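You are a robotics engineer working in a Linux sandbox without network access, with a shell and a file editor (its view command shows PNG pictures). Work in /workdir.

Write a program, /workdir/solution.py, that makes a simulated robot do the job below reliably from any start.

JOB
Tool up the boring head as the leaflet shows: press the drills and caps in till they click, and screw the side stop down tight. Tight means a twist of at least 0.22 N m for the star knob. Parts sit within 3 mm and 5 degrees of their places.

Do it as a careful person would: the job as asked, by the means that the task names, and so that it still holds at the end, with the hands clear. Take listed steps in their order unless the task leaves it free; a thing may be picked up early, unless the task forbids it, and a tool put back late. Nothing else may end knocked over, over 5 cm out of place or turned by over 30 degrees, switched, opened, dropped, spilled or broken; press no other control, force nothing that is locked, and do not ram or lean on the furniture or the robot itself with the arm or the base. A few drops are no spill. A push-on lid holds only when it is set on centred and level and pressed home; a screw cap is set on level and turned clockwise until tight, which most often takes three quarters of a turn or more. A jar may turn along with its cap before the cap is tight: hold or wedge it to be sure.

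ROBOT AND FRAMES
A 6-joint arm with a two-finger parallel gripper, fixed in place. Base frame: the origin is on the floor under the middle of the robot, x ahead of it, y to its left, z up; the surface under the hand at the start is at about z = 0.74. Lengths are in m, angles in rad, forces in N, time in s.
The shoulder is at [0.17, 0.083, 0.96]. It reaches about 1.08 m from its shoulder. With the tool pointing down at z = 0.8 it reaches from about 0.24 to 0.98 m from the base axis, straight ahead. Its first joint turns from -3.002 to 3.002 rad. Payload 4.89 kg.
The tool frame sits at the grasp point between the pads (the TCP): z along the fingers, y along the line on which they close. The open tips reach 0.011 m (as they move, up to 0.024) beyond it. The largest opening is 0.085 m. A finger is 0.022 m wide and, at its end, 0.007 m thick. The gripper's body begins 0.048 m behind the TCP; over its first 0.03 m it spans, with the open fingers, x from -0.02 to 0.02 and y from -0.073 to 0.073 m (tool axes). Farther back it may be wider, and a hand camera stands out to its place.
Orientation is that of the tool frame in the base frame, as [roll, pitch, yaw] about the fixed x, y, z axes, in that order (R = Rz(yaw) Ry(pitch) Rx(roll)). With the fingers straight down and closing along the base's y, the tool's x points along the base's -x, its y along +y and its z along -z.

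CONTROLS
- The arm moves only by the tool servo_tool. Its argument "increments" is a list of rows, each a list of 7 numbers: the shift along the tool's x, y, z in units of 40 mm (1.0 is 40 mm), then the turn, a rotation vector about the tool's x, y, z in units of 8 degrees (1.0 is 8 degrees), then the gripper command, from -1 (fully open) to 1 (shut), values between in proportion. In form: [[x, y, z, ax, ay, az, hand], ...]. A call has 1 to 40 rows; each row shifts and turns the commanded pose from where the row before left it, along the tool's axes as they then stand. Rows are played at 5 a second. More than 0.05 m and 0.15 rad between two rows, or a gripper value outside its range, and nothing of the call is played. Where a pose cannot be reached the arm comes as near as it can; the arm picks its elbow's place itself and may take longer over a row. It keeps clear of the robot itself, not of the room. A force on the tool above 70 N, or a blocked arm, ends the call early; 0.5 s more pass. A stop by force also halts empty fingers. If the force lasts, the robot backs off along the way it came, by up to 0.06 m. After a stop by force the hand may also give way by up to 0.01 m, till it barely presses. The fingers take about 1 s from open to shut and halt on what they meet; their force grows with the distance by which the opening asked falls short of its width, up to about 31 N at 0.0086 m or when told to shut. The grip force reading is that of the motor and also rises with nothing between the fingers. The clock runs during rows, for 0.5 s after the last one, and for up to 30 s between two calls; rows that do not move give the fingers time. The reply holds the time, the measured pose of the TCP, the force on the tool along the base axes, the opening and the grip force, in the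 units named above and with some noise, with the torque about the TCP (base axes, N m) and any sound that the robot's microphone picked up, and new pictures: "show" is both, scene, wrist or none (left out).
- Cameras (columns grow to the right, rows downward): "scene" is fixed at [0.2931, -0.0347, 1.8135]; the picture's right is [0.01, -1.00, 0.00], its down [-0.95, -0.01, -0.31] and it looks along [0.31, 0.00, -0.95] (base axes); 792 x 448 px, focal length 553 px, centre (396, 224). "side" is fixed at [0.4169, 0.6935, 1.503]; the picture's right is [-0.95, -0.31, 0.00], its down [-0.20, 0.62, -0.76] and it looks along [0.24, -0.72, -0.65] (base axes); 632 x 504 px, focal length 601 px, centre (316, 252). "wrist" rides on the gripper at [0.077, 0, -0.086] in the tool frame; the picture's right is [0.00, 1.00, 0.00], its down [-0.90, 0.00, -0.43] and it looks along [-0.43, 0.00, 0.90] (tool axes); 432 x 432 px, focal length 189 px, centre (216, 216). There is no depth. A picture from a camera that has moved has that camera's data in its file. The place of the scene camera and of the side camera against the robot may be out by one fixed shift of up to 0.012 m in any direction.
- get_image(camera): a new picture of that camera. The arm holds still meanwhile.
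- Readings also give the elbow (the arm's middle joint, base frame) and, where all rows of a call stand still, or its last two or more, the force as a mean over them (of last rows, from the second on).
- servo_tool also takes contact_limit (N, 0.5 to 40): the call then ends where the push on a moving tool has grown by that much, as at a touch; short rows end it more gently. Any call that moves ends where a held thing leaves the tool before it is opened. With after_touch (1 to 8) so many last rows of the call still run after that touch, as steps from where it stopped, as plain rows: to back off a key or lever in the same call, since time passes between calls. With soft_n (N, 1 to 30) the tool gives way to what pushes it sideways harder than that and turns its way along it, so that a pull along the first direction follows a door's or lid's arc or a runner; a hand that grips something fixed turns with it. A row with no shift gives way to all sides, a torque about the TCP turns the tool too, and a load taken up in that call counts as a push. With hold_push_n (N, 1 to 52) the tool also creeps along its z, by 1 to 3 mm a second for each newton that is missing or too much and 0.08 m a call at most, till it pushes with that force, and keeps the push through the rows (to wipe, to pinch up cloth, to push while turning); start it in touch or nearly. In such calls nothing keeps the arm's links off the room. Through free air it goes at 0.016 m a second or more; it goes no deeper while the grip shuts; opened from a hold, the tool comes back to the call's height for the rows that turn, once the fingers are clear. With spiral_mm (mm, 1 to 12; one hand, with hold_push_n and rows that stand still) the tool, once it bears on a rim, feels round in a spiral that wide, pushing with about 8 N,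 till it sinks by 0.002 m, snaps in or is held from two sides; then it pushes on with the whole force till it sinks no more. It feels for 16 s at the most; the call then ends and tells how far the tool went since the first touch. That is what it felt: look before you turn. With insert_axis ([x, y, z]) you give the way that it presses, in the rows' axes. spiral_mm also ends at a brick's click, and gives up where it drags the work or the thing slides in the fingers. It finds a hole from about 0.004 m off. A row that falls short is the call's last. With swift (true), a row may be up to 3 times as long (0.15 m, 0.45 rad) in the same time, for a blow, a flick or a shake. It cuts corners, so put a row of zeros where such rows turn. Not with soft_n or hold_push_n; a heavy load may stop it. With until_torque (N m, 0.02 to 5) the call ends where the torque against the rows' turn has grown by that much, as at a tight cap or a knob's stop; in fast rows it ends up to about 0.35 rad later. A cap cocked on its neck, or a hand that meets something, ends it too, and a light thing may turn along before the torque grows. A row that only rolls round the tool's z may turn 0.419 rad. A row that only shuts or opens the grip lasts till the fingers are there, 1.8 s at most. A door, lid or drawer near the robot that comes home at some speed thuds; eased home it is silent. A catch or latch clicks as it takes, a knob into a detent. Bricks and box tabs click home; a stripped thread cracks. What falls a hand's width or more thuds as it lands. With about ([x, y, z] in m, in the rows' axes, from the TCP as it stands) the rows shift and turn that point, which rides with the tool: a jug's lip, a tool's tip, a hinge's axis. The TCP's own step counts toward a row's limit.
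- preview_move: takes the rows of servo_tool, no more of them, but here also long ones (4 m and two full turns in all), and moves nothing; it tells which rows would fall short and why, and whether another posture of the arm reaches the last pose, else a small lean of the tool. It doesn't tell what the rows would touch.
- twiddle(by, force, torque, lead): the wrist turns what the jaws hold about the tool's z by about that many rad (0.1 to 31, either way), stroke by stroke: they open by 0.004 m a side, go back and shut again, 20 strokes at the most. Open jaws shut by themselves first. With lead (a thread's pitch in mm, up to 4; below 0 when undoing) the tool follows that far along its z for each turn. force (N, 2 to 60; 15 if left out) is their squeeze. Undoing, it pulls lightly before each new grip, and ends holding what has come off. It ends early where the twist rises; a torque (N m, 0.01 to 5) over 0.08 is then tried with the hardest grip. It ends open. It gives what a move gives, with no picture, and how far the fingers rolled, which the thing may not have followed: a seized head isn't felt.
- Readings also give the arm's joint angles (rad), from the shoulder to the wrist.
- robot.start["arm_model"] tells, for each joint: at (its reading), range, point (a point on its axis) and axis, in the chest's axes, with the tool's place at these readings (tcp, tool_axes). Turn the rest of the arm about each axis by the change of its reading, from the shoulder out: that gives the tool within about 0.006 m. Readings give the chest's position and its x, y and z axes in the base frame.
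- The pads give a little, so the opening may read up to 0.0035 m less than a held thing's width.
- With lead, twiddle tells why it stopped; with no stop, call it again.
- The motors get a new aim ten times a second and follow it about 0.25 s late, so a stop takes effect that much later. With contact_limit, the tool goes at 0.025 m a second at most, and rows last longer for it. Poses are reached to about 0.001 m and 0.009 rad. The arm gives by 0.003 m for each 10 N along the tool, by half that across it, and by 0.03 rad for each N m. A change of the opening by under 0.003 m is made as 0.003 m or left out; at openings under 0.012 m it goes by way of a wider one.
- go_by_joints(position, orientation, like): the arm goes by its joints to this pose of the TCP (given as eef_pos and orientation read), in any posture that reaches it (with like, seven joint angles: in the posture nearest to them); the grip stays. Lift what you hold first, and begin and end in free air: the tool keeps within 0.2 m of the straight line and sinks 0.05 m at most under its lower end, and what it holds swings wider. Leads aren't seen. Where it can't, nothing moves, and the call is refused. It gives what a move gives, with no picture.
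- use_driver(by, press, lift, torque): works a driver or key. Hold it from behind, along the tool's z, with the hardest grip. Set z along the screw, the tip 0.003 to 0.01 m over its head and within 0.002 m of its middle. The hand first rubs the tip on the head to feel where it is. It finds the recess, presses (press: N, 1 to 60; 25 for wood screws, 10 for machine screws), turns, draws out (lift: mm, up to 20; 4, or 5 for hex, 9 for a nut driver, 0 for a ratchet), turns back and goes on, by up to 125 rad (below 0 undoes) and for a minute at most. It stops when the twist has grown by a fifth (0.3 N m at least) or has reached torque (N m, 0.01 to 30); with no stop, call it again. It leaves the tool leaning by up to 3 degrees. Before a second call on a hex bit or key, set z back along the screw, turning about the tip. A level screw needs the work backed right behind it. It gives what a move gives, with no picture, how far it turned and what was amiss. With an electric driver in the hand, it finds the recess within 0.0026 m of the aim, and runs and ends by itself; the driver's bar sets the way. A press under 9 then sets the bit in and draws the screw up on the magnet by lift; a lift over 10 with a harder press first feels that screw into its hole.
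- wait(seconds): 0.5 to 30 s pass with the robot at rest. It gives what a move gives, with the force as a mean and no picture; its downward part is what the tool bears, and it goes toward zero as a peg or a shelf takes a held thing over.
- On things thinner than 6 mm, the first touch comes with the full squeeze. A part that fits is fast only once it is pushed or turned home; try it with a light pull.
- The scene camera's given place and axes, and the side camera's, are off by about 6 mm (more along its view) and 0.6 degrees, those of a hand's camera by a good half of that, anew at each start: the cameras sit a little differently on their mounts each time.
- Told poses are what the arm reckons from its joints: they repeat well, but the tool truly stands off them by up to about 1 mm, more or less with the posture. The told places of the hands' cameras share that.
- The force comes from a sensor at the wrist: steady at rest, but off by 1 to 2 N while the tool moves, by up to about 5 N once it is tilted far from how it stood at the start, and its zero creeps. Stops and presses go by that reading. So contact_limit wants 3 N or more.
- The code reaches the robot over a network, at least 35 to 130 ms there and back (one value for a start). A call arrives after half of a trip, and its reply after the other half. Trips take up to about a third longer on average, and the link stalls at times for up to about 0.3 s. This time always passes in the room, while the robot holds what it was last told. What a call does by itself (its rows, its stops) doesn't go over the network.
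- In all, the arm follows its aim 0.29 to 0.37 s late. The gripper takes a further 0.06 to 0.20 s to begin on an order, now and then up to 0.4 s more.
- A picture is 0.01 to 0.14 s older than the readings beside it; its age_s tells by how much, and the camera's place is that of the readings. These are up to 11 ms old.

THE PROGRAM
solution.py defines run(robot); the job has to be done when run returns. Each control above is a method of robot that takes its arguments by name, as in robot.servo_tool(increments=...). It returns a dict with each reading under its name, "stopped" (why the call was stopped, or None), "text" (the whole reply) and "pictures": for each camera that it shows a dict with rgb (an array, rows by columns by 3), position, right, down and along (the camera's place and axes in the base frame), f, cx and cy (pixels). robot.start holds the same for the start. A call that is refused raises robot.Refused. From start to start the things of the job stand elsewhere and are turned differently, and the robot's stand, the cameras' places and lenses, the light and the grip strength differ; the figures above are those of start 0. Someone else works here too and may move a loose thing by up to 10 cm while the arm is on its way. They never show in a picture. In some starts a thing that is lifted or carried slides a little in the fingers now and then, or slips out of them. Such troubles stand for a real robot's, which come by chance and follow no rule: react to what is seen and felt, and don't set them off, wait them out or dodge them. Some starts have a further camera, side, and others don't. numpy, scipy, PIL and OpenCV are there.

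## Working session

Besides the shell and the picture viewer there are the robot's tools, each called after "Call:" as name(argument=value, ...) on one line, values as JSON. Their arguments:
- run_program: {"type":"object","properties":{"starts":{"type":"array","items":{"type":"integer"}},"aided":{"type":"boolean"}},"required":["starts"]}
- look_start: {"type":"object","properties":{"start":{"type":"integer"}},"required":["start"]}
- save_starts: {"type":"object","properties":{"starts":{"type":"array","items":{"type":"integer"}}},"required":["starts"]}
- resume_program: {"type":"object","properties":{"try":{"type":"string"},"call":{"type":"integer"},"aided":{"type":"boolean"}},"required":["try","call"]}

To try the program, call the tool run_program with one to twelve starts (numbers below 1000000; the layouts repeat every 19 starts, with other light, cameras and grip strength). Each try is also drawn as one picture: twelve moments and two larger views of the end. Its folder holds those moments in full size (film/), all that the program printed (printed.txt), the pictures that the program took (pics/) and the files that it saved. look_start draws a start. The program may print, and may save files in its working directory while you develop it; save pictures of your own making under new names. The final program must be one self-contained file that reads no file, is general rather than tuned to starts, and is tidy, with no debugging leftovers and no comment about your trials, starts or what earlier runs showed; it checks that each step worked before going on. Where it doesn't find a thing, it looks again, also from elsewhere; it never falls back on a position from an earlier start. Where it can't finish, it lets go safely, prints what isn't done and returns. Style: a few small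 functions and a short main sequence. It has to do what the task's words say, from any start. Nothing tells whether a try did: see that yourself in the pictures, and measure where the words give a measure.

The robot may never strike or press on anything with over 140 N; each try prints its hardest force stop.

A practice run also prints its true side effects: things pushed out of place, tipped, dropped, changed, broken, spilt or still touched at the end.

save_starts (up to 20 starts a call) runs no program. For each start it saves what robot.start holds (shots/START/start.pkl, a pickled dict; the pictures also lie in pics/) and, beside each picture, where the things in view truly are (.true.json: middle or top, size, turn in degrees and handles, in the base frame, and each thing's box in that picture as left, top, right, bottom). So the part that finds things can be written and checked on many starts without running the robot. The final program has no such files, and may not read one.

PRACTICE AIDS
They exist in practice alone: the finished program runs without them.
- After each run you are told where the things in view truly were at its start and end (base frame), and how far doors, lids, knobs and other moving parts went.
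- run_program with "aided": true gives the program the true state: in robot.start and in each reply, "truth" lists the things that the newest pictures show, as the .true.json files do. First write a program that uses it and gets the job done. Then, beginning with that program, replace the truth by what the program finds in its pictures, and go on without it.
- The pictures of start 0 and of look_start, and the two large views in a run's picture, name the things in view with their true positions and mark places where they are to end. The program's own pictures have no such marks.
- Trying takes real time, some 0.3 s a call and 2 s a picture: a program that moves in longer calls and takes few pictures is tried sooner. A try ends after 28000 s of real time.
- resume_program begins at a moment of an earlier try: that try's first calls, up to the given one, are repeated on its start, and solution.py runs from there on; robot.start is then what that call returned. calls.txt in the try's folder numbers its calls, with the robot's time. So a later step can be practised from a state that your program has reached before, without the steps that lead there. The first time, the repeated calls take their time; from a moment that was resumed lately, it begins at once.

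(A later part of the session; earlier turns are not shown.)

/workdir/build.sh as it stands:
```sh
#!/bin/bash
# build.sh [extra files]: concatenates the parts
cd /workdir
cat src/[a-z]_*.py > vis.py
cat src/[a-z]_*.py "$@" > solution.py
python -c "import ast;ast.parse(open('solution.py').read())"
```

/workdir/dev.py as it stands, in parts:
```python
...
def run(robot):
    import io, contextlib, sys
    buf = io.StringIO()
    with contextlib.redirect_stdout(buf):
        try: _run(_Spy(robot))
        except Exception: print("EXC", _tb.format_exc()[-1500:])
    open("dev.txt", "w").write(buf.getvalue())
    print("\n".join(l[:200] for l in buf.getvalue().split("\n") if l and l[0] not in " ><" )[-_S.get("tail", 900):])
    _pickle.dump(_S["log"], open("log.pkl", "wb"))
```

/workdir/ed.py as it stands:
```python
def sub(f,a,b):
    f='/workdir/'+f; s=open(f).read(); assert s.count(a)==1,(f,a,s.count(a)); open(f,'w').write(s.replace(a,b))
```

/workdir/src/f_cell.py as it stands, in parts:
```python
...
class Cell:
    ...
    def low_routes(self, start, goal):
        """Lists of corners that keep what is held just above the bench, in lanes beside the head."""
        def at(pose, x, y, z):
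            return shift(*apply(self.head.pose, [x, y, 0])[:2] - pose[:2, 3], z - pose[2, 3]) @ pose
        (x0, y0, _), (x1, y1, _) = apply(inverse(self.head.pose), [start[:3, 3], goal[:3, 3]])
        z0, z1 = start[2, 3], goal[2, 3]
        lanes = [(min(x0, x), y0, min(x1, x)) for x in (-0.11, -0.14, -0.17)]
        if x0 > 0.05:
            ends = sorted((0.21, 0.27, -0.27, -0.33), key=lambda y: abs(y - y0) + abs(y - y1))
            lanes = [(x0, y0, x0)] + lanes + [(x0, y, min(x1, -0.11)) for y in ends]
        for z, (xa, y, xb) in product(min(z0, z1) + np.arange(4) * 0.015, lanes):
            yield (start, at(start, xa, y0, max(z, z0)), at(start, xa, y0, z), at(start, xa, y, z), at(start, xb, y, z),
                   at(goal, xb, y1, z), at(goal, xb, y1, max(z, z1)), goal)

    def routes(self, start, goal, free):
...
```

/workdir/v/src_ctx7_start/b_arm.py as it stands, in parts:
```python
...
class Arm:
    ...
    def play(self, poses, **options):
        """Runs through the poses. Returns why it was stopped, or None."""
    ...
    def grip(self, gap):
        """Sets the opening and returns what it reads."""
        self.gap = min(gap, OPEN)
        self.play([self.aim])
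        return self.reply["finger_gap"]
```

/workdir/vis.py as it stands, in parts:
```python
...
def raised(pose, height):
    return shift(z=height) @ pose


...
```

```bash
cd /workdir; export OMP_NUM_THREADS=1; python - <<'E'
from ed import sub
sub('src/f_cell.py','''        for z, (xa, y, xb) in product(min(z0, z1) + np.arange(4) * 0.015, lanes):
            yield (start, at(start, xa, y0, max(z, z0)), at(start, xa, y0, z), at(start, xa, y, z), at(start, xb, y, z),
                   at(goal, xb, y1, z), at(goal, xb, y1, max(z, z1)), goal)
''','''        for hop, z, (xa, y, xb) in product((0, 0.03, 0.06), min(z0, z1) + np.arange(4) * 0.015, lanes):
            yield (start, at(start, xa, y0, max(z, z0)), at(start, xa, y0, z), at(start, xa, y, z), at(start, xb, y, z),
                   at(goal, xb, y1, z), at(goal, xb, y1, max(z, z1 + hop)), raised(goal, hop), goal)
''')
E
./build.sh dev.py; time (python t_high.py 0 1 3 8 > v/h1.txt &  python t_high.py 6 9 15 16 17 > v/h2.txt; wait); cat v/h1.txt v/h2.txt | grep -v '{'
```

```text
0
1
  HIGH second cap ([103, -36, 57], 12, 78, 78) -> ([-170, -213, 58], 12, 90, 90) z 198
3
  HIGH first cap ([22, 225, 81], 12, -15, -15) -> ([-1, 45, 135], 12, 75, 75) z 165
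  HIGH second cap ([22, 225, 81], 12, -15, -15) -> ([-1, -51, 135], 12, 75, 75) z 165
8
  HIGH second cap ([-98, 29, 56], 45, -9, -9) -> ([38, 211, 78], 45, 135, -45) z 233
6
  HIGH first cap ([127, 69, 56], 0, 69, 69) -> ([-163, -210, 57], 0, 0, 0) z 197
9
  HIGH first cap ([22, 225, 81], 12, -15, -15) -> ([-1, 45, 135], 12, 75, 75) z 166
  HIGH second cap ([22, 225, 81], 12, -15, -15) -> ([-1, -51, 135], 12, 75, 75) z 166
15
16
  HIGH second cap ([97, 11, 58], 12, 56, 56) -> ([-165, 70, 59], 12, 0, 0) z 199
17
real	1m39.645s
user	2m32.578s
sys	0m13.614s
```

```bash
cd /workdir; grep -B7 -A12 "Try 1: the medium orange drill has slipped" runs/024_start142/dev.txt | cut -c1-200; grep -B6 -A32 "Try 2: the side stop has" runs/024_start142/dev.txt | cut -c1-200
```

```text
> still_there medium orange drill
  60 pic wrist
< still_there 1.0 (array([ 0.9504, -0.3008,  0.786 ]), 0)
  61 servo n=2 {'contact_limit': 8} t=142 p=[0.9473, -0.3002, 0.7913] err=[-0.3, -0.1, 0.5] a=0.008 gap=34.8 F=[0, 0, 0]  
  62 servo n=1  t=144 p=[0.9473, -0.3001, 0.7915] err=[-0.3, 0.0, 0.7] a=0.007 gap=18.7 F=[0, 0, 0]  
  63 servo n=1  t=145 p=[0.9471, -0.3, 0.8207] err=[-0.5, 0.1, -0.1] a=0.006 gap=0.0 F=[0, 0, 0] row 1: the held thing left the tool; the commanded pose is now the measured one  T:inhand err tool[59.9
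< bring TROUBLE the medium orange drill has slipped
Try 1: the medium orange drill has slipped.
> recover 
  64 servo n=1  t=146 p=[0.9472, -0.3001, 0.8209] err=[0.1, -0.1, 0.2] a=0.000 gap=0.0 F=[0, 1, 0]   T:inhand err tool[61.8, -13.1, 47.7] tilt 110 yaw -96.0
> find_fallen 
  65 servo n=2  t=147 p=[0.9474, -0.3003, 0.8809] err=[0.3, -0.3, 0.2] a=0.002 gap=0.0 F=[0, 1, 0]  
  66 servo n=20  t=152 p=[0.9338, -0.2217, 0.9178] err=[-0.7, 0.2, 0.7] a=0.005 gap=85.3 F=[0, -1, 1]  
  67 pic wrist
> bring medium orange drill
> locate medium orange drill
  68 servo n=21  t=158 p=[0.9503, -0.3167, 0.8513] err=[-0.4, 0.5, 0.7] a=0.006 gap=85.3 F=[0, 1, 0]  
  69 pic wrist
  70 servo n=11  t=163 p=[0.8907, -0.307, 0.8103] err=[-1.0, 0.5, 0.5] a=0.004 gap=85.3 F=[1, 1, 0]  
  71 pic wrist
< still_there 1.0 (array([1.0361, 0.2519, 0.754 ]), 0)
  233 servo n=2 {'contact_limit': 8} t=548 p=[1.0315, 0.2518, 0.7675] err=[0.2, 0.3, 0.3] a=0.006 gap=60.0 F=[0, 0, 0]  
  234 servo n=1  t=550 p=[1.0315, 0.2517, 0.7676] err=[0.2, 0.2, 0.4] a=0.006 gap=44.0 F=[0, 0, 0]  
  235 servo n=1  t=551 p=[1.0312, 0.2516, 0.7966] err=[-0.1, 0.1, -0.6] a=0.006 gap=44.0 F=[1, 0, -2]   T:inhand err tool[-0.1, -1.8, 0.1] tilt 0 yaw 4.0
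  236 servo n=5 {'contact_limit': 12} t=554 p=[1.0117, 0.25, 0.8126] err=[0.3, 0.2, 1.0] a=0.000 gap=38.5 F=[1, 1, 0]   T:inhand err tool[12.4, -2.4, 43.8] tilt 0 yaw -4.0
< bring TROUBLE the side stop has slipped
Try 2: the side stop has slipped.
> recover 
  237 servo n=1  t=554 p=[1.012, 0.2501, 0.8116] err=[0.3, 0.1, -1.0] a=0.000 gap=20.8 F=[0, 1, 0] row 1: the held thing left the tool; the commanded pose is now the measured one  T:inhand err tool[12
> set_down 
  238 servo n=1  t=555 p=[1.012, 0.2499, 0.8418] err=[0.0, -0.2, 0.2] a=0.000 gap=0.0 F=[0, 1, 0]   T:inhand err tool[24.7, -2.2, 70.3] tilt 0 yaw -4.0
  239 servo n=1 {'contact_limit': 12} t=557 p=[0.9924, 0.2502, 0.8421] err=[0.2, 0.3, 0.3] a=0.002 gap=0.0 F=[1, 0, 0]   T:inhand err tool[7.2, -3.9, 78.5] tilt 0 yaw -4.0
< set_down TROUBLE the side stop has slipped
< recover TROUBLE the side stop has slipped
Try 3: the side stop has slipped.
> recover 
  240 servo n=1  t=558 p=[0.9923, 0.2502, 0.8419] err=[-0.1, 0.0, -0.2] a=0.002 gap=0.0 F=[0, 0, 0]   T:inhand err tool[6.8, -3.9, 78.4] tilt 0 yaw -4.0
> find_fallen 
  241 servo n=2  t=559 p=[0.992, 0.2499, 0.9016] err=[-0.4, -0.3, -0.5] a=0.002 gap=0.0 F=[0, 0, 0]  
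  242 servo n=21  t=564 p=[0.9769, 0.2147, 0.9062] err=[0.5, -0.4, -0.3] a=0.003 gap=84.8 F=[0, 1, 1]  
  243 pic wrist
> bring side stop
> locate side stop
  244 servo n=40  t=574 p=[0.965, 0.2788, 0.8263] err=[-0.1, -0.3, -0.1] a=0.009 gap=84.8 F=[0, 1, 0]  
  245 servo n=4  t=576 p=[0.9642, 0.2833, 0.8197] err=[-0.1, -0.6, -0.7] a=0.002 gap=84.8 F=[0, 0, 0]  
  246 pic wrist
  247 servo n=17  t=581 p=[1.03, 0.2628, 0.8673] err=[-0.0, 0.4, 0.3] a=0.007 gap=84.8 F=[0, 2, 0]  
  248 pic wrist
> settle side stop
< settle 0.9329 (array([1.0222, 0.2501, 0.754 ]), 0)
< locate  (array([1.0222, 0.2501, 0.754 ]), 0)
> next_move side stop
< last=False leans 24 24 width 44.0 open 60.0 goal [0.7543 0.1822 0.7421] cpu 0.3
> take side stop
  249 servo n=12  t=586 p=[1.0183, 0.2506, 0.8072] err=[0.9, 0.2, -0.0] a=0.002 gap=60.0 F=[1, 0, 0]  
> still_there side stop
  250 pic wrist
< still_there 1.0 (array([1.0223, 0.25  , 0.754 ]), 0)
  251 servo n=1 {'contact_limit': 8} t=588 p=[1.017, 0.2502, 0.7675] err=[-0.6, -0.1, 0.3] a=0.007 gap=60.0 F=[0, 1, 0]  
```

```bash
cd /workdir; python - <<'E'
from ed import sub
sub('src/b_arm.py','''        self.play([self.aim])
        return self.reply["finger_gap"]''','''        if self.play([self.aim]):
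            self.play([self.aim])
        return self.reply["finger_gap"]''')
E
sed -i 's/_S.get("tail", 900)/_S.get("tail", 420)/' dev.py; ./build.sh dev.py
```

```text
(no output)
```

Call:
run_program(starts=[133,143,145,146,147,148,149,150,151,152,153,154], aided=true)

```text
start 133: the program ran to its end; ended at 896 s after 322 calls; force stops 0; side effects: none; picture: runs/025_start133/film.png
truly, at the start (base frame, m): side stop middle [0.539, -0.009, 0.754], turned -24.0 degrees; thick black drill middle [0.75, 0.244, 0.786], turned -90.0 degrees; medium orange drill middle [0.75, -0.302, 0.786], turned -90.0 degrees; blanking cap middle [0.764, 0.153, 0.75], turned 39.0 degrees; thin orange drill middle [0.75, 0.202, 0.786], turned -90.0 degrees; thin black drill middle [0.75, -0.386, 0.786], turned -90.0 degrees; blanking cap middle [0.611, -0.071, 0.75], turned 56.0 degrees; medium black drill middle [0.75, 0.328, 0.786], turned -90.0 degrees; thick orange drill middle [0.75, -0.344, 0.786], turned -90.0 degrees; star knob middle [0.574, -0.14, 0.756], turned 132.0 degrees
truly, at the end (base frame, m): side stop middle [0.725, -0.189, 0.812], turned -90.0 degrees; thick black drill middle [0.725, 0.09, 0.84], turned -146.0 degrees; medium orange drill middle [0.725, 0.058, 0.84], turned 0.0 degrees; blanking cap middle [0.725, 0.026, 0.817], turned -99.0 degrees; thin orange drill middle [0.725, -0.006, 0.84], turned -92.0 degrees; thin black drill middle [0.725, -0.038, 0.84], turned 1.0 degrees; blanking cap middle [0.725, -0.07, 0.817], turned -102.0 degrees; medium black drill middle [0.725, -0.102, 0.84], turned -62.0 degrees; thick orange drill middle [0.725, -0.134, 0.84], turned -89.0 degrees; star knob middle [0.725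, -0.197, 0.832], turned 11.0 degrees; leaflet middle [0.974, -0.254, 0.873], turned -105.0 degrees
Try 1: the held thing left the tool.
Try 1: the first cap is not properly in the fingers.
Try 1: the held thing left the tool.
Try 1: the held thing left the tool.
The head is tooled up.

start 143: the program ran to its end; ended at 763 s after 267 calls; force stops 0; side effects: none; picture: runs/025_start143/film.png
truly, at the start (base frame, m): side stop middle [0.801, 0.415, 0.754], turned -15.0 degrees; thick black drill middle [0.8, 0.244, 0.786], turned -90.0 degrees; medium orange drill middle [0.8, -0.302, 0.786], turned -90.0 degrees; blanking cap middle [0.878, -0.066, 0.75], turned -153.0 degrees; thin orange drill middle [0.8, 0.202, 0.786], turned -90.0 degrees; thin black drill middle [0.8, -0.386, 0.786], turned -90.0 degrees; blanking cap middle [0.604, -0.148, 0.75], turned 138.0 degrees; medium black drill middle [0.8, 0.328, 0.786], turned -90.0 degrees; thick orange drill middle [0.8, -0.344, 0.786], turned -90.0 degrees; star knob middle [0.824, -0.533, 0.756], turned -20.0 degrees
truly, at the end (base frame, m): side stop middle [0.775, -0.189, 0.812], turned -90.0 degrees; thick black drill middle [0.775, 0.09, 0.84], turned -88.0 degrees; medium orange drill middle [0.775, 0.058, 0.84], turned -16.0 degrees; blanking cap middle [0.775, -0.07, 0.817], turned 169.0 degrees; thin orange drill middle [0.775, -0.006, 0.84], turned -90.0 degrees; thin black drill middle [0.775, -0.038, 0.84], turned 1.0 degrees; blanking cap middle [0.775, 0.026, 0.817], turned -89.0 degrees; medium black drill middle [0.775, -0.102, 0.84], turned -61.0 degrees; thick orange drill middle [0.775, -0.134, 0.84], turned -89.0 degrees; star knob middle [0.774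, -0.197, 0.832], turned -63.0 degrees; leaflet middle [1.046, -0.268, 0.873], turned -98.0 degrees
Try 1: the held thing left the tool.
The head is tooled up.

start 145: the program ran to its end; ended at 723 s after 252 calls; force stops 0; side effects: none; picture: runs/025_start145/film.png
truly, at the start (base frame, m): side stop middle [0.614, 0.448, 0.754], turned 95.0 degrees; thick black drill middle [0.85, 0.394, 0.786], turned -90.0 degrees; medium orange drill middle [0.85, -0.152, 0.786], turned -90.0 degrees; blanking cap middle [0.935, 0.38, 0.75], turned 42.0 degrees; thin orange drill middle [0.85, 0.352, 0.786], turned -90.0 degrees; thin black drill middle [0.85, -0.236, 0.786], turned -90.0 degrees; blanking cap middle [0.741, 0.021, 0.75], turned 127.0 degrees; medium black drill middle [0.85, 0.478, 0.786], turned -90.0 degrees; thick orange drill middle [0.85, -0.194, 0.786], turned -90.0 degrees; star knob middle [0.716, 0.125, 0.756], turned 172.0 degrees
truly, at the end (base frame, m): side stop middle [0.825, -0.039, 0.812], turned -90.0 degrees; thick black drill middle [0.825, 0.24, 0.84], turned -90.0 degrees; medium orange drill middle [0.825, 0.208, 0.84], turned 4.0 degrees; blanking cap middle [0.825, 0.08, 0.817], turned -107.0 degrees; thin orange drill middle [0.825, 0.144, 0.84], turned -91.0 degrees; thin black drill middle [0.825, 0.112, 0.84], turned -16.0 degrees; blanking cap middle [0.825, 0.176, 0.817], turned -115.0 degrees; medium black drill middle [0.825, 0.048, 0.84], turned -15.0 degrees; thick orange drill middle [0.825, 0.016, 0.84], turned -90.0 degrees; star knob middle [0.824, -0.045, 0.832], turned -136.0 degrees; leaflet middle [1.018, -0.18, 0.873], turned -96.0 degrees
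The head is tooled up.

start 146: the program ran to its end; ended at 133 s after 101 calls; force stops 0; side effects: none; picture: runs/025_start146/film.png
truly, at the start (base frame, m): side stop middle [0.584, 0.459, 0.754], turned -117.0 degrees; thick black drill middle [0.8, 0.394, 0.786], turned -90.0 degrees; medium orange drill middle [0.8, -0.152, 0.786], turned -90.0 degrees; blanking cap middle [0.874, 0.137, 0.75], turned 13.0 degrees; thin orange drill middle [0.8, 0.352, 0.786], turned -90.0 degrees; thin black drill middle [0.8, -0.236, 0.786], turned -90.0 degrees; blanking cap middle [0.865, 0.051, 0.75], turned -121.0 degrees; medium black drill middle [0.8, 0.478, 0.786], turned -90.0 degrees; thick orange drill middle [0.8, -0.194, 0.786], turned -90.0 degrees; star knob middle [0.717, 0.018, 0.756], turned 167.0 degrees
truly, at the end (base frame, m): side stop middle [0.584, 0.459, 0.754], turned -117.0 degrees; thick black drill middle [0.8, 0.394, 0.786], turned -90.0 degrees; medium orange drill middle [0.8, -0.152, 0.786], turned -90.0 degrees; blanking cap middle [0.874, 0.137, 0.75], turned 13.0 degrees; thin orange drill middle [0.8, 0.352, 0.786], turned -90.0 degrees; thin black drill middle [0.8, -0.236, 0.786], turned -90.0 degrees; blanking cap middle [0.865, 0.051, 0.75], turned -121.0 degrees; medium black drill middle [0.8, 0.478, 0.786], turned -90.0 degrees; thick orange drill middle [0.8, -0.194, 0.786], turned -90.0 degrees; star knob middle [0.717, 0.018, 0.756], turned 167.0 degrees
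ch.
Try 7: out of reach.
Try 8: out of reach.
Try 9: out of reach.
Try 10: out of reach.
Try 11: out of reach.
Try 12: out of reach.
Try 13: out of reach.
Try 14: out of reach.
Try 15: out of reach.
Try 16: out of reach.
Stopped: 16 tries failed. Not fitted: thick black drill, thick orange drill, medium orange drill, medium black drill, thin orange drill, thin black drill, first cap, second cap, side stop, star knob.

start 147: the program ran to its end; ended at 787 s after 278 calls; force stops 0; side effects: none; picture: runs/025_start147/film.png
truly, at the start (base frame, m): side stop middle [0.834, 0.135, 0.754], turned 170.0 degrees; thick black drill middle [0.75, 0.394, 0.786], turned -90.0 degrees; medium orange drill middle [0.75, -0.152, 0.786], turned -90.0 degrees; blanking cap middle [0.855, 0.365, 0.75], turned -39.0 degrees; thin orange drill middle [0.75, 0.352, 0.786], turned -90.0 degrees; thin black drill middle [0.75, -0.236, 0.786], turned -90.0 degrees; blanking cap middle [0.826, -0.186, 0.75], turned -14.0 degrees; medium black drill middle [0.75, 0.478, 0.786], turned -90.0 degrees; thick orange drill middle [0.75, -0.194, 0.786], turned -90.0 degrees; star knob middle [0.669, 0.142, 0.756], turned 47.0 degrees
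truly, at the end (base frame, m): side stop middle [0.725, -0.039, 0.812], turned -90.0 degrees; thick black drill middle [0.725, 0.24, 0.84], turned -91.0 degrees; medium orange drill middle [0.725, 0.208, 0.84], turned -167.0 degrees; blanking cap middle [0.725, 0.176, 0.817], turned -168.0 degrees; thin orange drill middle [0.725, 0.144, 0.84], turned -87.0 degrees; thin black drill middle [0.725, 0.112, 0.84], turned 179.0 degrees; blanking cap middle [0.725, 0.08, 0.817], turned 0.0 degrees; medium black drill middle [0.725, 0.048, 0.84], turned -90.0 degrees; thick orange drill middle [0.725, 0.016, 0.84], turned -143.0 degrees; star knob middle [0.726, -0.045, 0.832], turned 155.0 degrees; leaflet middle [1.017, -0.048, 0.873], turned -90.0 degrees
Try 1: the first cap is not where it was.
Try 1: the held thing left the tool.
Try 1: the held thing left the tool.
The head is tooled up.

start 148: the program ran to its end; ended at 1515 s after 591 calls; force stops 3, the hardest at 70 N; side effects: none; picture: runs/025_start148/film.png
truly, at the start (base frame, m): side stop middle [0.419, 0.804, 0.754], turned -4.0 degrees; thick black drill middle [0.429, 0.632, 0.786], turned -45.0 degrees; medium orange drill middle [0.815, 0.246, 0.786], turned -45.0 degrees; blanking cap middle [0.562, 0.641, 0.75], turned 43.0 degrees; thin orange drill middle [0.458, 0.602, 0.786], turned -45.0 degrees; thin black drill middle [0.874, 0.187, 0.786], turned -45.0 degrees; blanking cap middle [0.628, 0.263, 0.75], turned 12.0 degrees; medium black drill middle [0.369, 0.692, 0.786], turned -45.0 degrees; thick orange drill middle [0.844, 0.216, 0.786], turned -45.0 degrees; star knob middle [0.584, 0.354, 0.756], turned 96.0 degrees
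truly, at the end (base frame, m): side stop middle [0.717, 0.308, 0.812], turned -45.0 degrees; thick black drill middle [0.52, 0.506, 0.84], turned -26.0 degrees; medium orange drill middle [0.542, 0.483, 0.84], turned 27.0 degrees; blanking cap middle [0.633, 0.392, 0.817], turned -30.0 degrees; thin orange drill middle [0.588, 0.438, 0.84], turned -45.0 degrees; thin black drill middle [0.61, 0.415, 0.84], turned 29.0 degrees; blanking cap middle [0.565, 0.46, 0.817], turned -14.0 degrees; medium black drill middle [0.655, 0.37, 0.84], turned 0.0 degrees; thick orange drill middle [0.678, 0.347, 0.84], turned -45.0 degrees; star knob middle [0.722, 0.302, 0.832], turned -21.0 degrees; leaflet middle [0.887, 0.389, 0.873], turned -48.0 degrees
e star knob has slipped.
Try 7: the star knob has slipped.
Try 8: the star knob has slipped.
Try 9: the star knob has slipped.
Try 10: the star knob has slipped.
Try 11: the star knob has slipped.
Try 12: the star knob has slipped.
Try 13: the star knob has slipped.
Try 14: the star knob has slipped.
Try 15: the star knob has slipped.
Try 16: the star knob has slipped.
Stopped: 16 tries failed. Not fitted: star knob.

start 149: the program ran to its end; ended at 817 s after 289 calls; force stops 0; side effects: none; picture: runs/025_start149/film.png
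truly, at the start (base frame, m): side stop middle [0.72, 0.3, 0.754], turned 149.0 degrees; thick black drill middle [0.9, 0.344, 0.786], turned -90.0 degrees; medium orange drill middle [0.9, -0.202, 0.786], turned -90.0 degrees; blanking cap middle [0.97, 0.085, 0.75], turned -123.0 degrees; thin orange drill middle [0.9, 0.302, 0.786], turned -90.0 degrees; thin black drill middle [0.9, -0.286, 0.786], turned -90.0 degrees; blanking cap middle [0.978, 0.004, 0.75], turned -155.0 degrees; medium black drill middle [0.9, 0.428, 0.786], turned -90.0 degrees; thick orange drill middle [0.9, -0.244, 0.786], turned -90.0 degrees; star knob middle [0.65, -0.134, 0.756], turned 113.0 degrees
truly, at the end (base frame, m): side stop middle [0.875, -0.089, 0.812], turned -90.0 degrees; thick black drill middle [0.875, 0.19, 0.84], turned -90.0 degrees; medium orange drill middle [0.875, 0.158, 0.84], turned -17.0 degrees; blanking cap middle [0.875, 0.126, 0.817], turned -98.0 degrees; thin orange drill middle [0.875, 0.094, 0.84], turned -89.0 degrees; thin black drill middle [0.875, 0.062, 0.84], turned -16.0 degrees; blanking cap middle [0.875, 0.03, 0.817], turned -97.0 degrees; medium black drill middle [0.875, -0.002, 0.84], turned -27.0 degrees; thick orange drill middle [0.875, -0.034, 0.84], turned -90.0 degrees; star knob middle [0.875, -0.097, 0.832], turned 25.0 degrees; leaflet middle [1.154, -0.146, 0.873], turned -103.0 degrees
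Try 1: the medium black drill has slipped.
Try 1: the held thing left the tool.
The head is tooled up.

start 150: the program ran to its end; ended at 102 s after 78 calls; force stops 0; side effects: none; picture: runs/025_start150/film.png
truly, at the start (base frame, m): side stop middle [0.739, 0.398, 0.754], turned 125.0 degrees; thick black drill middle [0.9, 0.344, 0.786], turned -90.0 degrees; medium orange drill middle [0.9, -0.202, 0.786], turned -90.0 degrees; blanking cap middle [0.967, 0.245, 0.75], turned -169.0 degrees; thin orange drill middle [0.9, 0.302, 0.786], turned -90.0 degrees; thin black drill middle [0.9, -0.286, 0.786], turned -90.0 degrees; blanking cap middle [0.77, -0.249, 0.75], turned -98.0 degrees; medium black drill middle [0.9, 0.428, 0.786], turned -90.0 degrees; thick orange drill middle [0.9, -0.244, 0.786], turned -90.0 degrees; star knob middle [0.97, -0.352, 0.756], turned -56.0 degrees
truly, at the end (base frame, m): side stop middle [0.739, 0.398, 0.754], turned 125.0 degrees; thick black drill middle [0.9, 0.344, 0.786], turned -90.0 degrees; medium orange drill middle [0.9, -0.202, 0.786], turned -90.0 degrees; blanking cap middle [0.967, 0.245, 0.75], turned -169.0 degrees; thin orange drill middle [0.9, 0.302, 0.786], turned -90.0 degrees; thin black drill middle [0.9, -0.286, 0.786], turned -90.0 degrees; blanking cap middle [0.77, -0.249, 0.75], turned -98.0 degrees; medium black drill middle [0.9, 0.428, 0.786], turned -90.0 degrees; thick orange drill middle [0.9, -0.244, 0.786], turned -90.0 degrees; star knob middle [0.97, -0.352, 0.756], turned -56.0 degrees
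ch.
Try 7: out of reach.
Try 8: out of reach.
Try 9: out of reach.
Try 10: out of reach.
Try 11: out of reach.
Try 12: out of reach.
Try 13: out of reach.
Try 14: out of reach.
Try 15: out of reach.
Try 16: out of reach.
Stopped: 16 tries failed. Not fitted: thick black drill, thick orange drill, medium orange drill, medium black drill, thin orange drill, thin black drill, first cap, second cap, side stop, star knob.

start 151: the program ran to its end; ended at 1026 s after 344 calls; force stops 0; side effects: none; picture: runs/025_start151/film.png
truly, at the start (base frame, m): side stop middle [0.758, 0.076, 0.754], turned 8.0 degrees; thick black drill middle [0.9, 0.394, 0.786], turned -90.0 degrees; medium orange drill middle [0.9, -0.152, 0.786], turned -90.0 degrees; blanking cap middle [0.939, 0.444, 0.75], turned -115.0 degrees; thin orange drill middle [0.9, 0.352, 0.786], turned -90.0 degrees; thin black drill middle [0.9, -0.236, 0.786], turned -90.0 degrees; blanking cap middle [0.994, 0.12, 0.75], turned -11.0 degrees; medium black drill middle [0.9, 0.478, 0.786], turned -90.0 degrees; thick orange drill middle [0.9, -0.194, 0.786], turned -90.0 degrees; star knob middle [0.819, -0.041, 0.756], turned -115.0 degrees
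truly, at the end (base frame, m): side stop middle [0.875, -0.039, 0.812], turned -90.0 degrees; thick black drill middle [0.875, 0.24, 0.84], turned 114.0 degrees; medium orange drill middle [0.875, 0.208, 0.84], turned -43.0 degrees; blanking cap middle [0.875, 0.176, 0.817], turned 41.0 degrees; thin orange drill middle [0.875, 0.144, 0.84], turned -91.0 degrees; thin black drill middle [0.875, 0.112, 0.84], turned -16.0 degrees; blanking cap middle [0.875, 0.08, 0.817], turned -124.0 degrees; medium black drill middle [0.875, 0.048, 0.84], turned -32.0 degrees; thick orange drill middle [0.875, 0.016, 0.84], turned -90.0 degrees; star knob middle [0.876, -0.045, 0.832], turned 152.0 degrees; leaflet middle [1.169, -0.054, 0.873], turned -82.0 degrees
Try 1: the held thing left the tool.
Try 1: the first cap is not properly in the fingers.
Try 2: the first cap is not properly in the fingers.
Try 3: the first cap is not properly in the fingers.
Try 4: the held thing left the tool.
The head is tooled up.

start 152: the program ran to its end; ended at 1157 s after 422 calls; force stops 0; side effects: none; picture: runs/025_start152/film.png
truly, at the start (base frame, m): side stop middle [0.539, -0.009, 0.754], turned -24.0 degrees; thick black drill middle [0.75, 0.244, 0.786], turned -90.0 degrees; medium orange drill middle [0.75, -0.302, 0.786], turned -90.0 degrees; blanking cap middle [0.764, 0.153, 0.75], turned 39.0 degrees; thin orange drill middle [0.75, 0.202, 0.786], turned -90.0 degrees; thin black drill middle [0.75, -0.386, 0.786], turned -90.0 degrees; blanking cap middle [0.611, -0.071, 0.75], turned 56.0 degrees; medium black drill middle [0.75, 0.328, 0.786], turned -90.0 degrees; thick orange drill middle [0.75, -0.344, 0.786], turned -90.0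 degrees; star knob middle [0.574, -0.14, 0.756], turned 132.0 degrees
truly, at the end (base frame, m): side stop middle [0.725, -0.189, 0.812], turned -90.0 degrees; thick black drill middle [0.725, 0.09, 0.84], turned -89.0 degrees; medium orange drill middle [0.725, 0.058, 0.84], turned -15.0 degrees; blanking cap middle [0.725, -0.07, 0.817], turned -11.0 degrees; thin orange drill middle [0.725, -0.006, 0.84], turned -87.0 degrees; thin black drill middle [0.725, -0.038, 0.84], turned -61.0 degrees; blanking cap middle [0.725, 0.026, 0.817], turned -12.0 degrees; medium black drill middle [0.725, -0.102, 0.84], turned -126.0 degrees; thick orange drill middle [0.725, -0.134, 0.84], turned 55.0 degrees; star knob middle [0.726, -0.195, 0.832], turned 153.0 degrees; leaflet middle [0.974, -0.254, 0.873], turned -105.0 degrees
 met something beside the thick orange drill.
Try 4: the fingers met something beside the thick orange drill.
Try 5: the thick orange drill has slipped.
Try 6: the thick orange drill has slipped.
Try 1: the held thing left the tool.
Try 1: the second cap is not properly in the fingers.
Try 1: the held thing left the tool.
Try 2: the held thing left the tool.
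Try 3: the held thing left the tool.
The head is tooled up.

start 153: the program ran to its end; ended at 924 s after 305 calls; force stops 0; side effects: none; picture: runs/025_start153/film.png
truly, at the start (base frame, m): side stop middle [0.725, 0.116, 0.754], turned 30.0 degrees; thick black drill middle [0.9, 0.294, 0.786], turned -90.0 degrees; medium orange drill middle [0.9, -0.252, 0.786], turned -90.0 degrees; blanking cap middle [0.984, 0.267, 0.75], turned -115.0 degrees; thin orange drill middle [0.9, 0.252, 0.786], turned -90.0 degrees; thin black drill middle [0.9, -0.336, 0.786], turned -90.0 degrees; blanking cap middle [0.978, -0.006, 0.75], turned -123.0 degrees; medium black drill middle [0.9, 0.378, 0.786], turned -90.0 degrees; thick orange drill middle [0.9, -0.294, 0.786], turned -90.0 degrees; star knob middle [0.791, -0.392, 0.756], turned 76.0 degrees
truly, at the end (base frame, m): side stop middle [0.875, -0.139, 0.812], turned -90.0 degrees; thick black drill middle [0.875, 0.14, 0.84], turned -89.0 degrees; medium orange drill middle [0.875, 0.108, 0.84], turned 1.0 degrees; blanking cap middle [0.875, 0.076, 0.817], turned 70.0 degrees; thin orange drill middle [0.875, 0.044, 0.84], turned -89.0 degrees; thin black drill middle [0.875, 0.012, 0.84], turned -91.0 degrees; blanking cap middle [0.875, -0.02, 0.817], turned -110.0 degrees; medium black drill middle [0.875, -0.052, 0.84], turned -12.0 degrees; thick orange drill middle [0.875, -0.084, 0.84], turned -87.0 degrees; star knob middle [0.875, -0.147, 0.832], turned -17.0 degrees; leaflet middle [1.173, -0.179, 0.873], turned -82.0 degrees
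Try 1: the held thing left the tool.
Try 2: the first cap has slipped.
Try 1: the side stop is not where it was.
The head is tooled up.

start 154: the program ran to its end; ended at 888 s after 307 calls; force stops 0; side effects: none; picture: runs/025_start154/film.png
truly, at the start (base frame, m): side stop middle [0.646, 0.045, 0.754], turned -37.0 degrees; thick black drill middle [0.9, 0.294, 0.786], turned -90.0 degrees; medium orange drill middle [0.9, -0.252, 0.786], turned -90.0 degrees; blanking cap middle [0.783, 0.297, 0.75], turned 87.0 degrees; thin orange drill middle [0.9, 0.252, 0.786], turned -90.0 degrees; thin black drill middle [0.9, -0.336, 0.786], turned -90.0 degrees; blanking cap middle [0.819, -0.5, 0.75], turned -3.0 degrees; medium black drill middle [0.9, 0.378, 0.786], turned -90.0 degrees; thick orange drill middle [0.9, -0.294, 0.786], turned -90.0 degrees; star knob middle [0.99, -0.286, 0.756], turned 169.0 degrees
truly, at the end (base frame, m): side stop middle [0.875, -0.139, 0.812], turned -90.0 degrees; thick black drill middle [0.875, 0.14, 0.84], turned 122.0 degrees; medium orange drill middle [0.875, 0.108, 0.84], turned -43.0 degrees; blanking cap middle [0.875, 0.076, 0.817], turned 17.0 degrees; thin orange drill middle [0.875, 0.044, 0.84], turned 151.0 degrees; thin black drill middle [0.875, 0.012, 0.84], turned -44.0 degrees; blanking cap middle [0.875, -0.02, 0.817], turned 6.0 degrees; medium black drill middle [0.875, -0.052, 0.84], turned 152.0 degrees; thick orange drill middle [0.875, -0.084, 0.84], turned -82.0 degrees; star knob middle [0.874, -0.145, 0.832], turned -133.0 degrees; leaflet middle [1.156, -0.189, 0.873], turned -91.0 degrees
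Try 1: the thick orange drill has slipped.
Try 1: the held thing left the tool.
Try 2: the held thing left the tool.
The head is tooled up.
```

```bash
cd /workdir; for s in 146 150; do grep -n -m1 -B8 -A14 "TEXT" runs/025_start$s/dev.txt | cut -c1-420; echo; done
```

```text
82-  73 servo n=6  t=104 p=[0.1942, -0.6643, 1.0792] err=[-1.8, 2.1, -0.8] a=0.008 gap=85.1 F=[0, 0, 0]  
83-  74 pic wrist
84-< survey TROUBLE the head was not found
85-Try 3: the head was not found.
86-> recover 
87-  75 servo n=2  t=105 p=[0.1943, -0.6642, 1.1295] err=[0.1, 0.1, 0.3] a=0.004 gap=85.1 F=[0, 0, 0]  
88-> survey 
89-  76 servo n=14  t=108 p=[-0.0443, -0.5521, 1.1028] err=[206.5, -98.1, 22.8] a=0.370 gap=85.1 F=[0, 0, 0]  
90:      TEXT chest axes: [[1.0, -0.0001, 0.0], [0.0001, 1.0, 0.0], [0.0, 0.0, 1.0]]
91-< survey TROUBLE out of reach
92-Try 4: out of reach.
93-> recover 
94-  77 servo n=2  t=109 p=[-0.0441, -0.552, 1.1524] err=[0.2, 0.1, -0.4] a=0.004 gap=85.1 F=[0, 0, 0]  
95-> survey 
96-  78 servo n=12  t=110 p=[-0.0442, -0.5521, 1.1523] err=[354.6, -248.4, 72.3] a=0.756 gap=85.1 F=[0, 0, 0]  
97-      TEXT chest axes: [[1.0, 0.0, 0.0], [0.0, 1.0, 0.0], [0.0, 0.0, 1.0]]
98-< survey TROUBLE out of reach
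99-Try 5: out of reach.
100-> recover 
101-  79 servo n=2  t=111 p=[-0.044, -0.5518, 1.2029] err=[0.2, 0.3, 0.6] a=0.002 gap=85.1 F=[0, 0, 0]  
102-> survey 
103-  80 servo n=13  t=112 p=[-0.0441, -0.5519, 1.2026] err=[354.7, -248.2, 122.6] a=0.756 gap=85.1 F=[0, 0, 0]  
104-      TEXT chest axes: [[1.0, 0.0, 0.0], [0.0, 1.0, 0.0], [0.0, 0.0, 1.0]]

53-  48 servo n=6  t=69 p=[0.3598, -0.6092, 1.0801] err=[-1.2, 0.5, 0.1] a=0.003 gap=85.2 F=[0, 0, 0]  
54-  49 pic wrist
55-< survey TROUBLE the head was not found
56-Try 2: the head was not found.
57-> recover 
58-  50 servo n=2  t=70 p=[0.3595, -0.6091, 1.1306] err=[-0.3, 0.1, 0.5] a=0.002 gap=85.2 F=[0, 0, 0]  
59-> survey 
60-  51 servo n=14  t=74 p=[-0.0361, -0.5324, 1.0898] err=[88.9, -14.4, 9.8] a=0.144 gap=85.2 F=[0, 0, 0]  
61:      TEXT chest axes: [[1.0, -0.0001, 0.0], [0.0001, 1.0, 0.0], [0.0, 0.0, 1.0]]
62-< survey TROUBLE out of reach
63-Try 3: out of reach.
64-> recover 
65-  52 servo n=2  t=75 p=[-0.036, -0.5327, 1.1397] err=[0.1, -0.3, -0.1] a=0.002 gap=85.2 F=[0, 0, 0]  
66-> survey 
67-  53 servo n=12  t=76 p=[-0.0359, -0.5331, 1.1398] err=[360.4, -226.0, 59.8] a=0.782 gap=85.2 F=[0, 0, 0]  
68-      TEXT chest axes: [[1.0, 0.0, 0.0], [0.0, 1.0, 0.0], [0.0, 0.0, 1.0]]
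69-< survey TROUBLE out of reach
70-Try 4: out of reach.
71-> recover 
72-  54 servo n=2  t=77 p=[-0.0357, -0.5329, 1.1897] err=[0.2, 0.2, -0.1] a=0.003 gap=85.2 F=[0, 0, 0]  
73-> survey 
74-  55 servo n=12  t=78 p=[-0.0357, -0.533, 1.1896] err=[360.4, -225.6, 109.6] a=0.781 gap=85.2 F=[0, 0, 0]  
75-      TEXT chest axes: [[1.0, 0.0, 0.0], [0.0, 1.0, 0.0], [0.0, 0.0, 1.0]]
```

```bash
cd /workdir; grep -E "^Try" runs/025_start148/dev.txt | head -20; grep -n -A70 -m1 "^> bring star knob" runs/025_start148/dev.txt | cut -c1-260 | sed 's/T:inhand err tool/T/'
```

```text
Try 1: the thick black drill has slipped.
Try 1: the side stop is not where it was.
Try 1: the star knob is not tight on the stop.
Try 2: the star knob has slipped.
Try 3: the held thing left the tool.
Try 4: the star knob has slipped.
Try 5: the star knob has slipped.
Try 6: the star knob has slipped.
Try 7: the star knob has slipped.
Try 8: the star knob has slipped.
Try 9: the star knob has slipped.
Try 10: the star knob has slipped.
Try 11: the star knob has slipped.
Try 12: the star knob has slipped.
Try 13: the star knob has slipped.
Try 14: the star knob has slipped.
Try 15: the star knob has slipped.
Try 16: the star knob has slipped.
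410:> bring star knob
411-> locate star knob
412-  255 servo n=16  t=606 p=[0.6355, 0.3875, 0.9354] err=[0.4, 0.0, -0.6] a=0.001 gap=52.5 F=[1, 0, -1]  
413-  256 pic wrist
414-  257 servo n=13  t=611 p=[0.5805, 0.3372, 0.8564] err=[-0.5, 0.5, -0.3] a=0.004 gap=52.5 F=[0, 0, -1]  
415-  258 pic wrist
416-> settle star knob
417-< settle 0.8344 (array([0.5806, 0.3543, 0.756 ]), 0)
418-< locate  (array([0.5806, 0.3543, 0.756 ]), 0)
419-> next_move star knob
420-< last=True leans 0 0 width 36.3 open 52.3 goal [0.7213 0.303  0.8233] cpu 0.0
421-> take star knob
422-  259 servo n=13  t=615 p=[0.5822, 0.3526, 0.8187] err=[-0.1, 0.2, 0.0] a=0.007 gap=52.5 F=[0, 0, -1]  
423-> still_there star knob
424-  260 pic wrist
425-< still_there 1.0 (array([0.5806, 0.3543, 0.756 ]), 0)
426-  261 servo n=2 {'contact_limit': 8} t=617 p=[0.5824, 0.3529, 0.7783] err=[0.1, 0.5, -0.4] a=0.003 gap=52.5 F=[0, 0, -1]  
427-  262 servo n=1  t=620 p=[0.5824, 0.353, 0.7783] err=[0.1, 0.6, -0.4] a=0.004 gap=36.0 F=[0, 0, 0]  
428-  263 servo n=1  t=620 p=[0.5825, 0.3521, 0.8084] err=[0.2, -0.3, -0.3] a=0.004 gap=36.0 F=[1, 0, -1]   T[-3.3, -0.7, 3.1] tilt 1 yaw 95.0
429-  264 servo n=30  t=627 p=[0.6691, 0.2516, 0.8915] err=[-0.0, 0.5, -0.1] a=0.006 gap=36.0 F=[1, 0, -1]   T[-2.0, -0.2, 3.2] tilt 1 yaw -9.0
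430-  265 servo n=5 {'contact_limit': 12} t=631 p=[0.7201, 0.3028, 0.8911] err=[-0.5, 0.3, -0.5] a=0.006 gap=36.0 F=[0, 0, -1]   T[-2.2, -0.2, 2.8] tilt 1 yaw -9.0
431-  266 servo n=1 {'contact_limit': 8} t=633 p=[0.7207, 0.3027, 0.8651] err=[0.1, 0.2, 5.5] a=0.008 gap=36.0 F=[0, 0, 0] row 1: TOUCH  T[-2.1, -0.5, 3.8] tilt 0 yaw -9.0
432-> feel_in 
433-  267 servo n=3 {'hold_push_n': 12, 'spiral_mm': 4} t=638 p=[0.7207, 0.3027, 0.8651] err=[0.0, 0.0, 0.0] a=0.001 gap=36.0 F=[1, 0, 0] row 3: it sank and bears again, or is held from two sides; the commanded pose is now the measured one  T[-
434-      TEXT chest position: [-0.0001, 0.0002, 0.96] | chest axes: [[1.0, 0.0, 0.0], [0.0, 1.0, 0.0], [0.0, 0.0, 1.0]] | stopped in row 3: it sank and bears again, or is held from two sides; the commanded pose is now the measured one
435-  268 servo n=1  t=639 p=[0.7207, 0.3027, 0.8651] err=[0.0, 0.0, 0.0] a=0.000 gap=36.0 F=[1, 0, -1]   T[-2.1, -0.5, 3.8] tilt 0 yaw -9.0
436-  269 servo n=1 {'contact_limit': 8} t=640 p=[0.7206, 0.3027, 0.8651] err=[-0.0, 0.2, 5.5] a=0.006 gap=36.0 F=[0, 0, 0] row 1: TOUCH  T[-2.1, -0.5, 3.8] tilt 0 yaw -9.0
437-> let_go 
438-  270 servo n=1  t=641 p=[0.7206, 0.3027, 0.865] err=[0.0, 0.0, -0.1] a=0.000 gap=43.9 F=[0, 0, 0]  
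439-  271 servo n=1  t=642 p=[0.7205, 0.3026, 0.8691] err=[-0.1, -0.1, 0.0] a=0.000 gap=43.9 F=[1, 0, -1]  
440-  272 twidd n=0 {'by': 31, 'force': 15, 'torque': 0.3, 'lead': 1.25} t=709 p=[0.7225, 0.3019, 0.8685] err=[2.0, -0.7, -0.6] a=1.055 gap=54.1 F=[0, 0, -1]  
441-      TEXT fingers rolled: 16.755 | strokes: 6
442-  273 twidd n=0 {'by': 31, 'force': 15, 'torque': 0.3, 'lead': 1.25} t=775 p=[0.7211, 0.3041, 0.8675] err=[0.6, 1.5, -1.6] a=1.049 gap=54.1 F=[0, -1, -1]  
443-      TEXT fingers rolled: 15.708 | strokes: 6
444-  274 twidd n=0 {'by': 31, 'force': 15, 'torque': 0.3, 'lead': 1.25} t=818 p=[0.7217, 0.3029, 0.8715] err=[1.2, 0.3, 2.4] a=0.943 gap=0.0 F=[0, 0, 0] the grip shut on nothing 
445-      TEXT fingers rolled: 5.288 | strokes: 3 | stopped: the grip shut on nothing
446-  275 twidd n=0 {'by': 31, 'force': 15, 'torque': 0.3, 'lead': 1.25} t=821 p=[0.7217, 0.3029, 0.8715] err=[1.2, 0.3, 2.4] a=0.943 gap=0.0 F=[0, 0, -1] the jaws are shut, and hold nothing 
447-      TEXT fingers rolled: 0.0 | strokes: 0 | stopped: the jaws are shut, and hold nothing
448-  276 servo n=2  t=822 p=[0.7217, 0.3028, 0.9116] err=[0.0, -0.1, 0.1] a=0.000 gap=0.0 F=[0, -1, -1]  
449-Try 1: the star knob is not tight on the stop.
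450-> recover 
451-  277 servo n=2  t=823 p=[0.7217, 0.3028, 0.9618] err=[0.0, 0.0, 0.2] a=0.000 gap=0.0 F=[0, 0, -1]  
452-> bring star knob
453-> locate star knob
454-  278 servo n=10  t=826 p=[0.7853, 0.333, 0.9218] err=[-0.0, 0.2, -0.3] a=0.003 gap=0.0 F=[0, -1, 0]  
455-  279 pic wrist
456-  280 servo n=11  t=829 p=[0.7221, 0.303, 0.9078] err=[-0.0, -0.1, -0.1] a=0.005 gap=0.0 F=[0, 0, 0]  
457-  281 pic wrist
458-> settle star knob
459-< settle 0.1898 (array([0.7218, 0.3039, 0.8318]), 0)
460-> search_head star knob
461-  282 servo n=16  t=836 p=[0.5768, 0.4473, 0.9182] err=[0.0, 0.0, 0.1] a=0.008 gap=85.1 F=[0, -1, 0]  
462-  283 pic wrist
463-  284 servo n=10  t=839 p=[0.5883, 0.3739, 0.894] err=[0.5, 0.7, -0.0] a=0.004 gap=85.1 F=[0, 0, -1]  
464-  285 pic wrist
465-  286 servo n=5  t=841 p=[0.6564, 0.4414, 0.9225] err=[0.3, -0.0, -0.1] a=0.004 gap=85.1 F=[0, 0, -1]  
466-  287 pic wrist
467-  288 servo n=10  t=844 p=[0.6626, 0.3628, 0.9182] err=[0.6, 0.7, 0.1] a=0.005 gap=85.1 F=[0, 0, 0]  
468-  289 pic wrist
469-< search_head 1.0 (array([0.7218, 0.3039, 0.8318]), 0)
470-< locate  (array([0.7218, 0.3039, 0.8318]), 0)
471-> next_move star knob
472-< last=True leans 0 0 width 36.3 open 52.3 goal [0.7213 0.303  0.8233] cpu 0.0
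473-> take star knob
474-  290 servo n=18  t=857 p=[0.7209, 0.3047, 0.8942] err=[0.6, 0.3, -0.2] a=0.006 gap=52.5 F=[0, 0, 0]  
475-> still_there star knob
476-  291 pic wrist
477-< still_there 1.0 (array([0.7218, 0.3039, 0.8318]), 0)
478-  292 servo n=1 {'contact_limit': 8} t=860 p=[0.7202, 0.3043, 0.8544] err=[-0.1, -0.1, -0.0] a=0.005 gap=52.5 F=[0, 0, -1]  
479-  293 servo n=1  t=861 p=[0.7205, 0.3035, 0.8549] err=[0.2, -0.9, 0.5] a=0.008 gap=36.3 F=[2, -3, -1]  
480-  294 servo n=1  t=863 p=[0.7197, 0.3049, 0.8848] err=[-0.6, 0.5, 0.4] a=0.005 gap=0.0 F=[0, 0, -1] row 1: the held thing left the tool; the commanded pose is now the measured one  T[0.1, -3.5, 29.7] tilt 0 yaw -17.0
```

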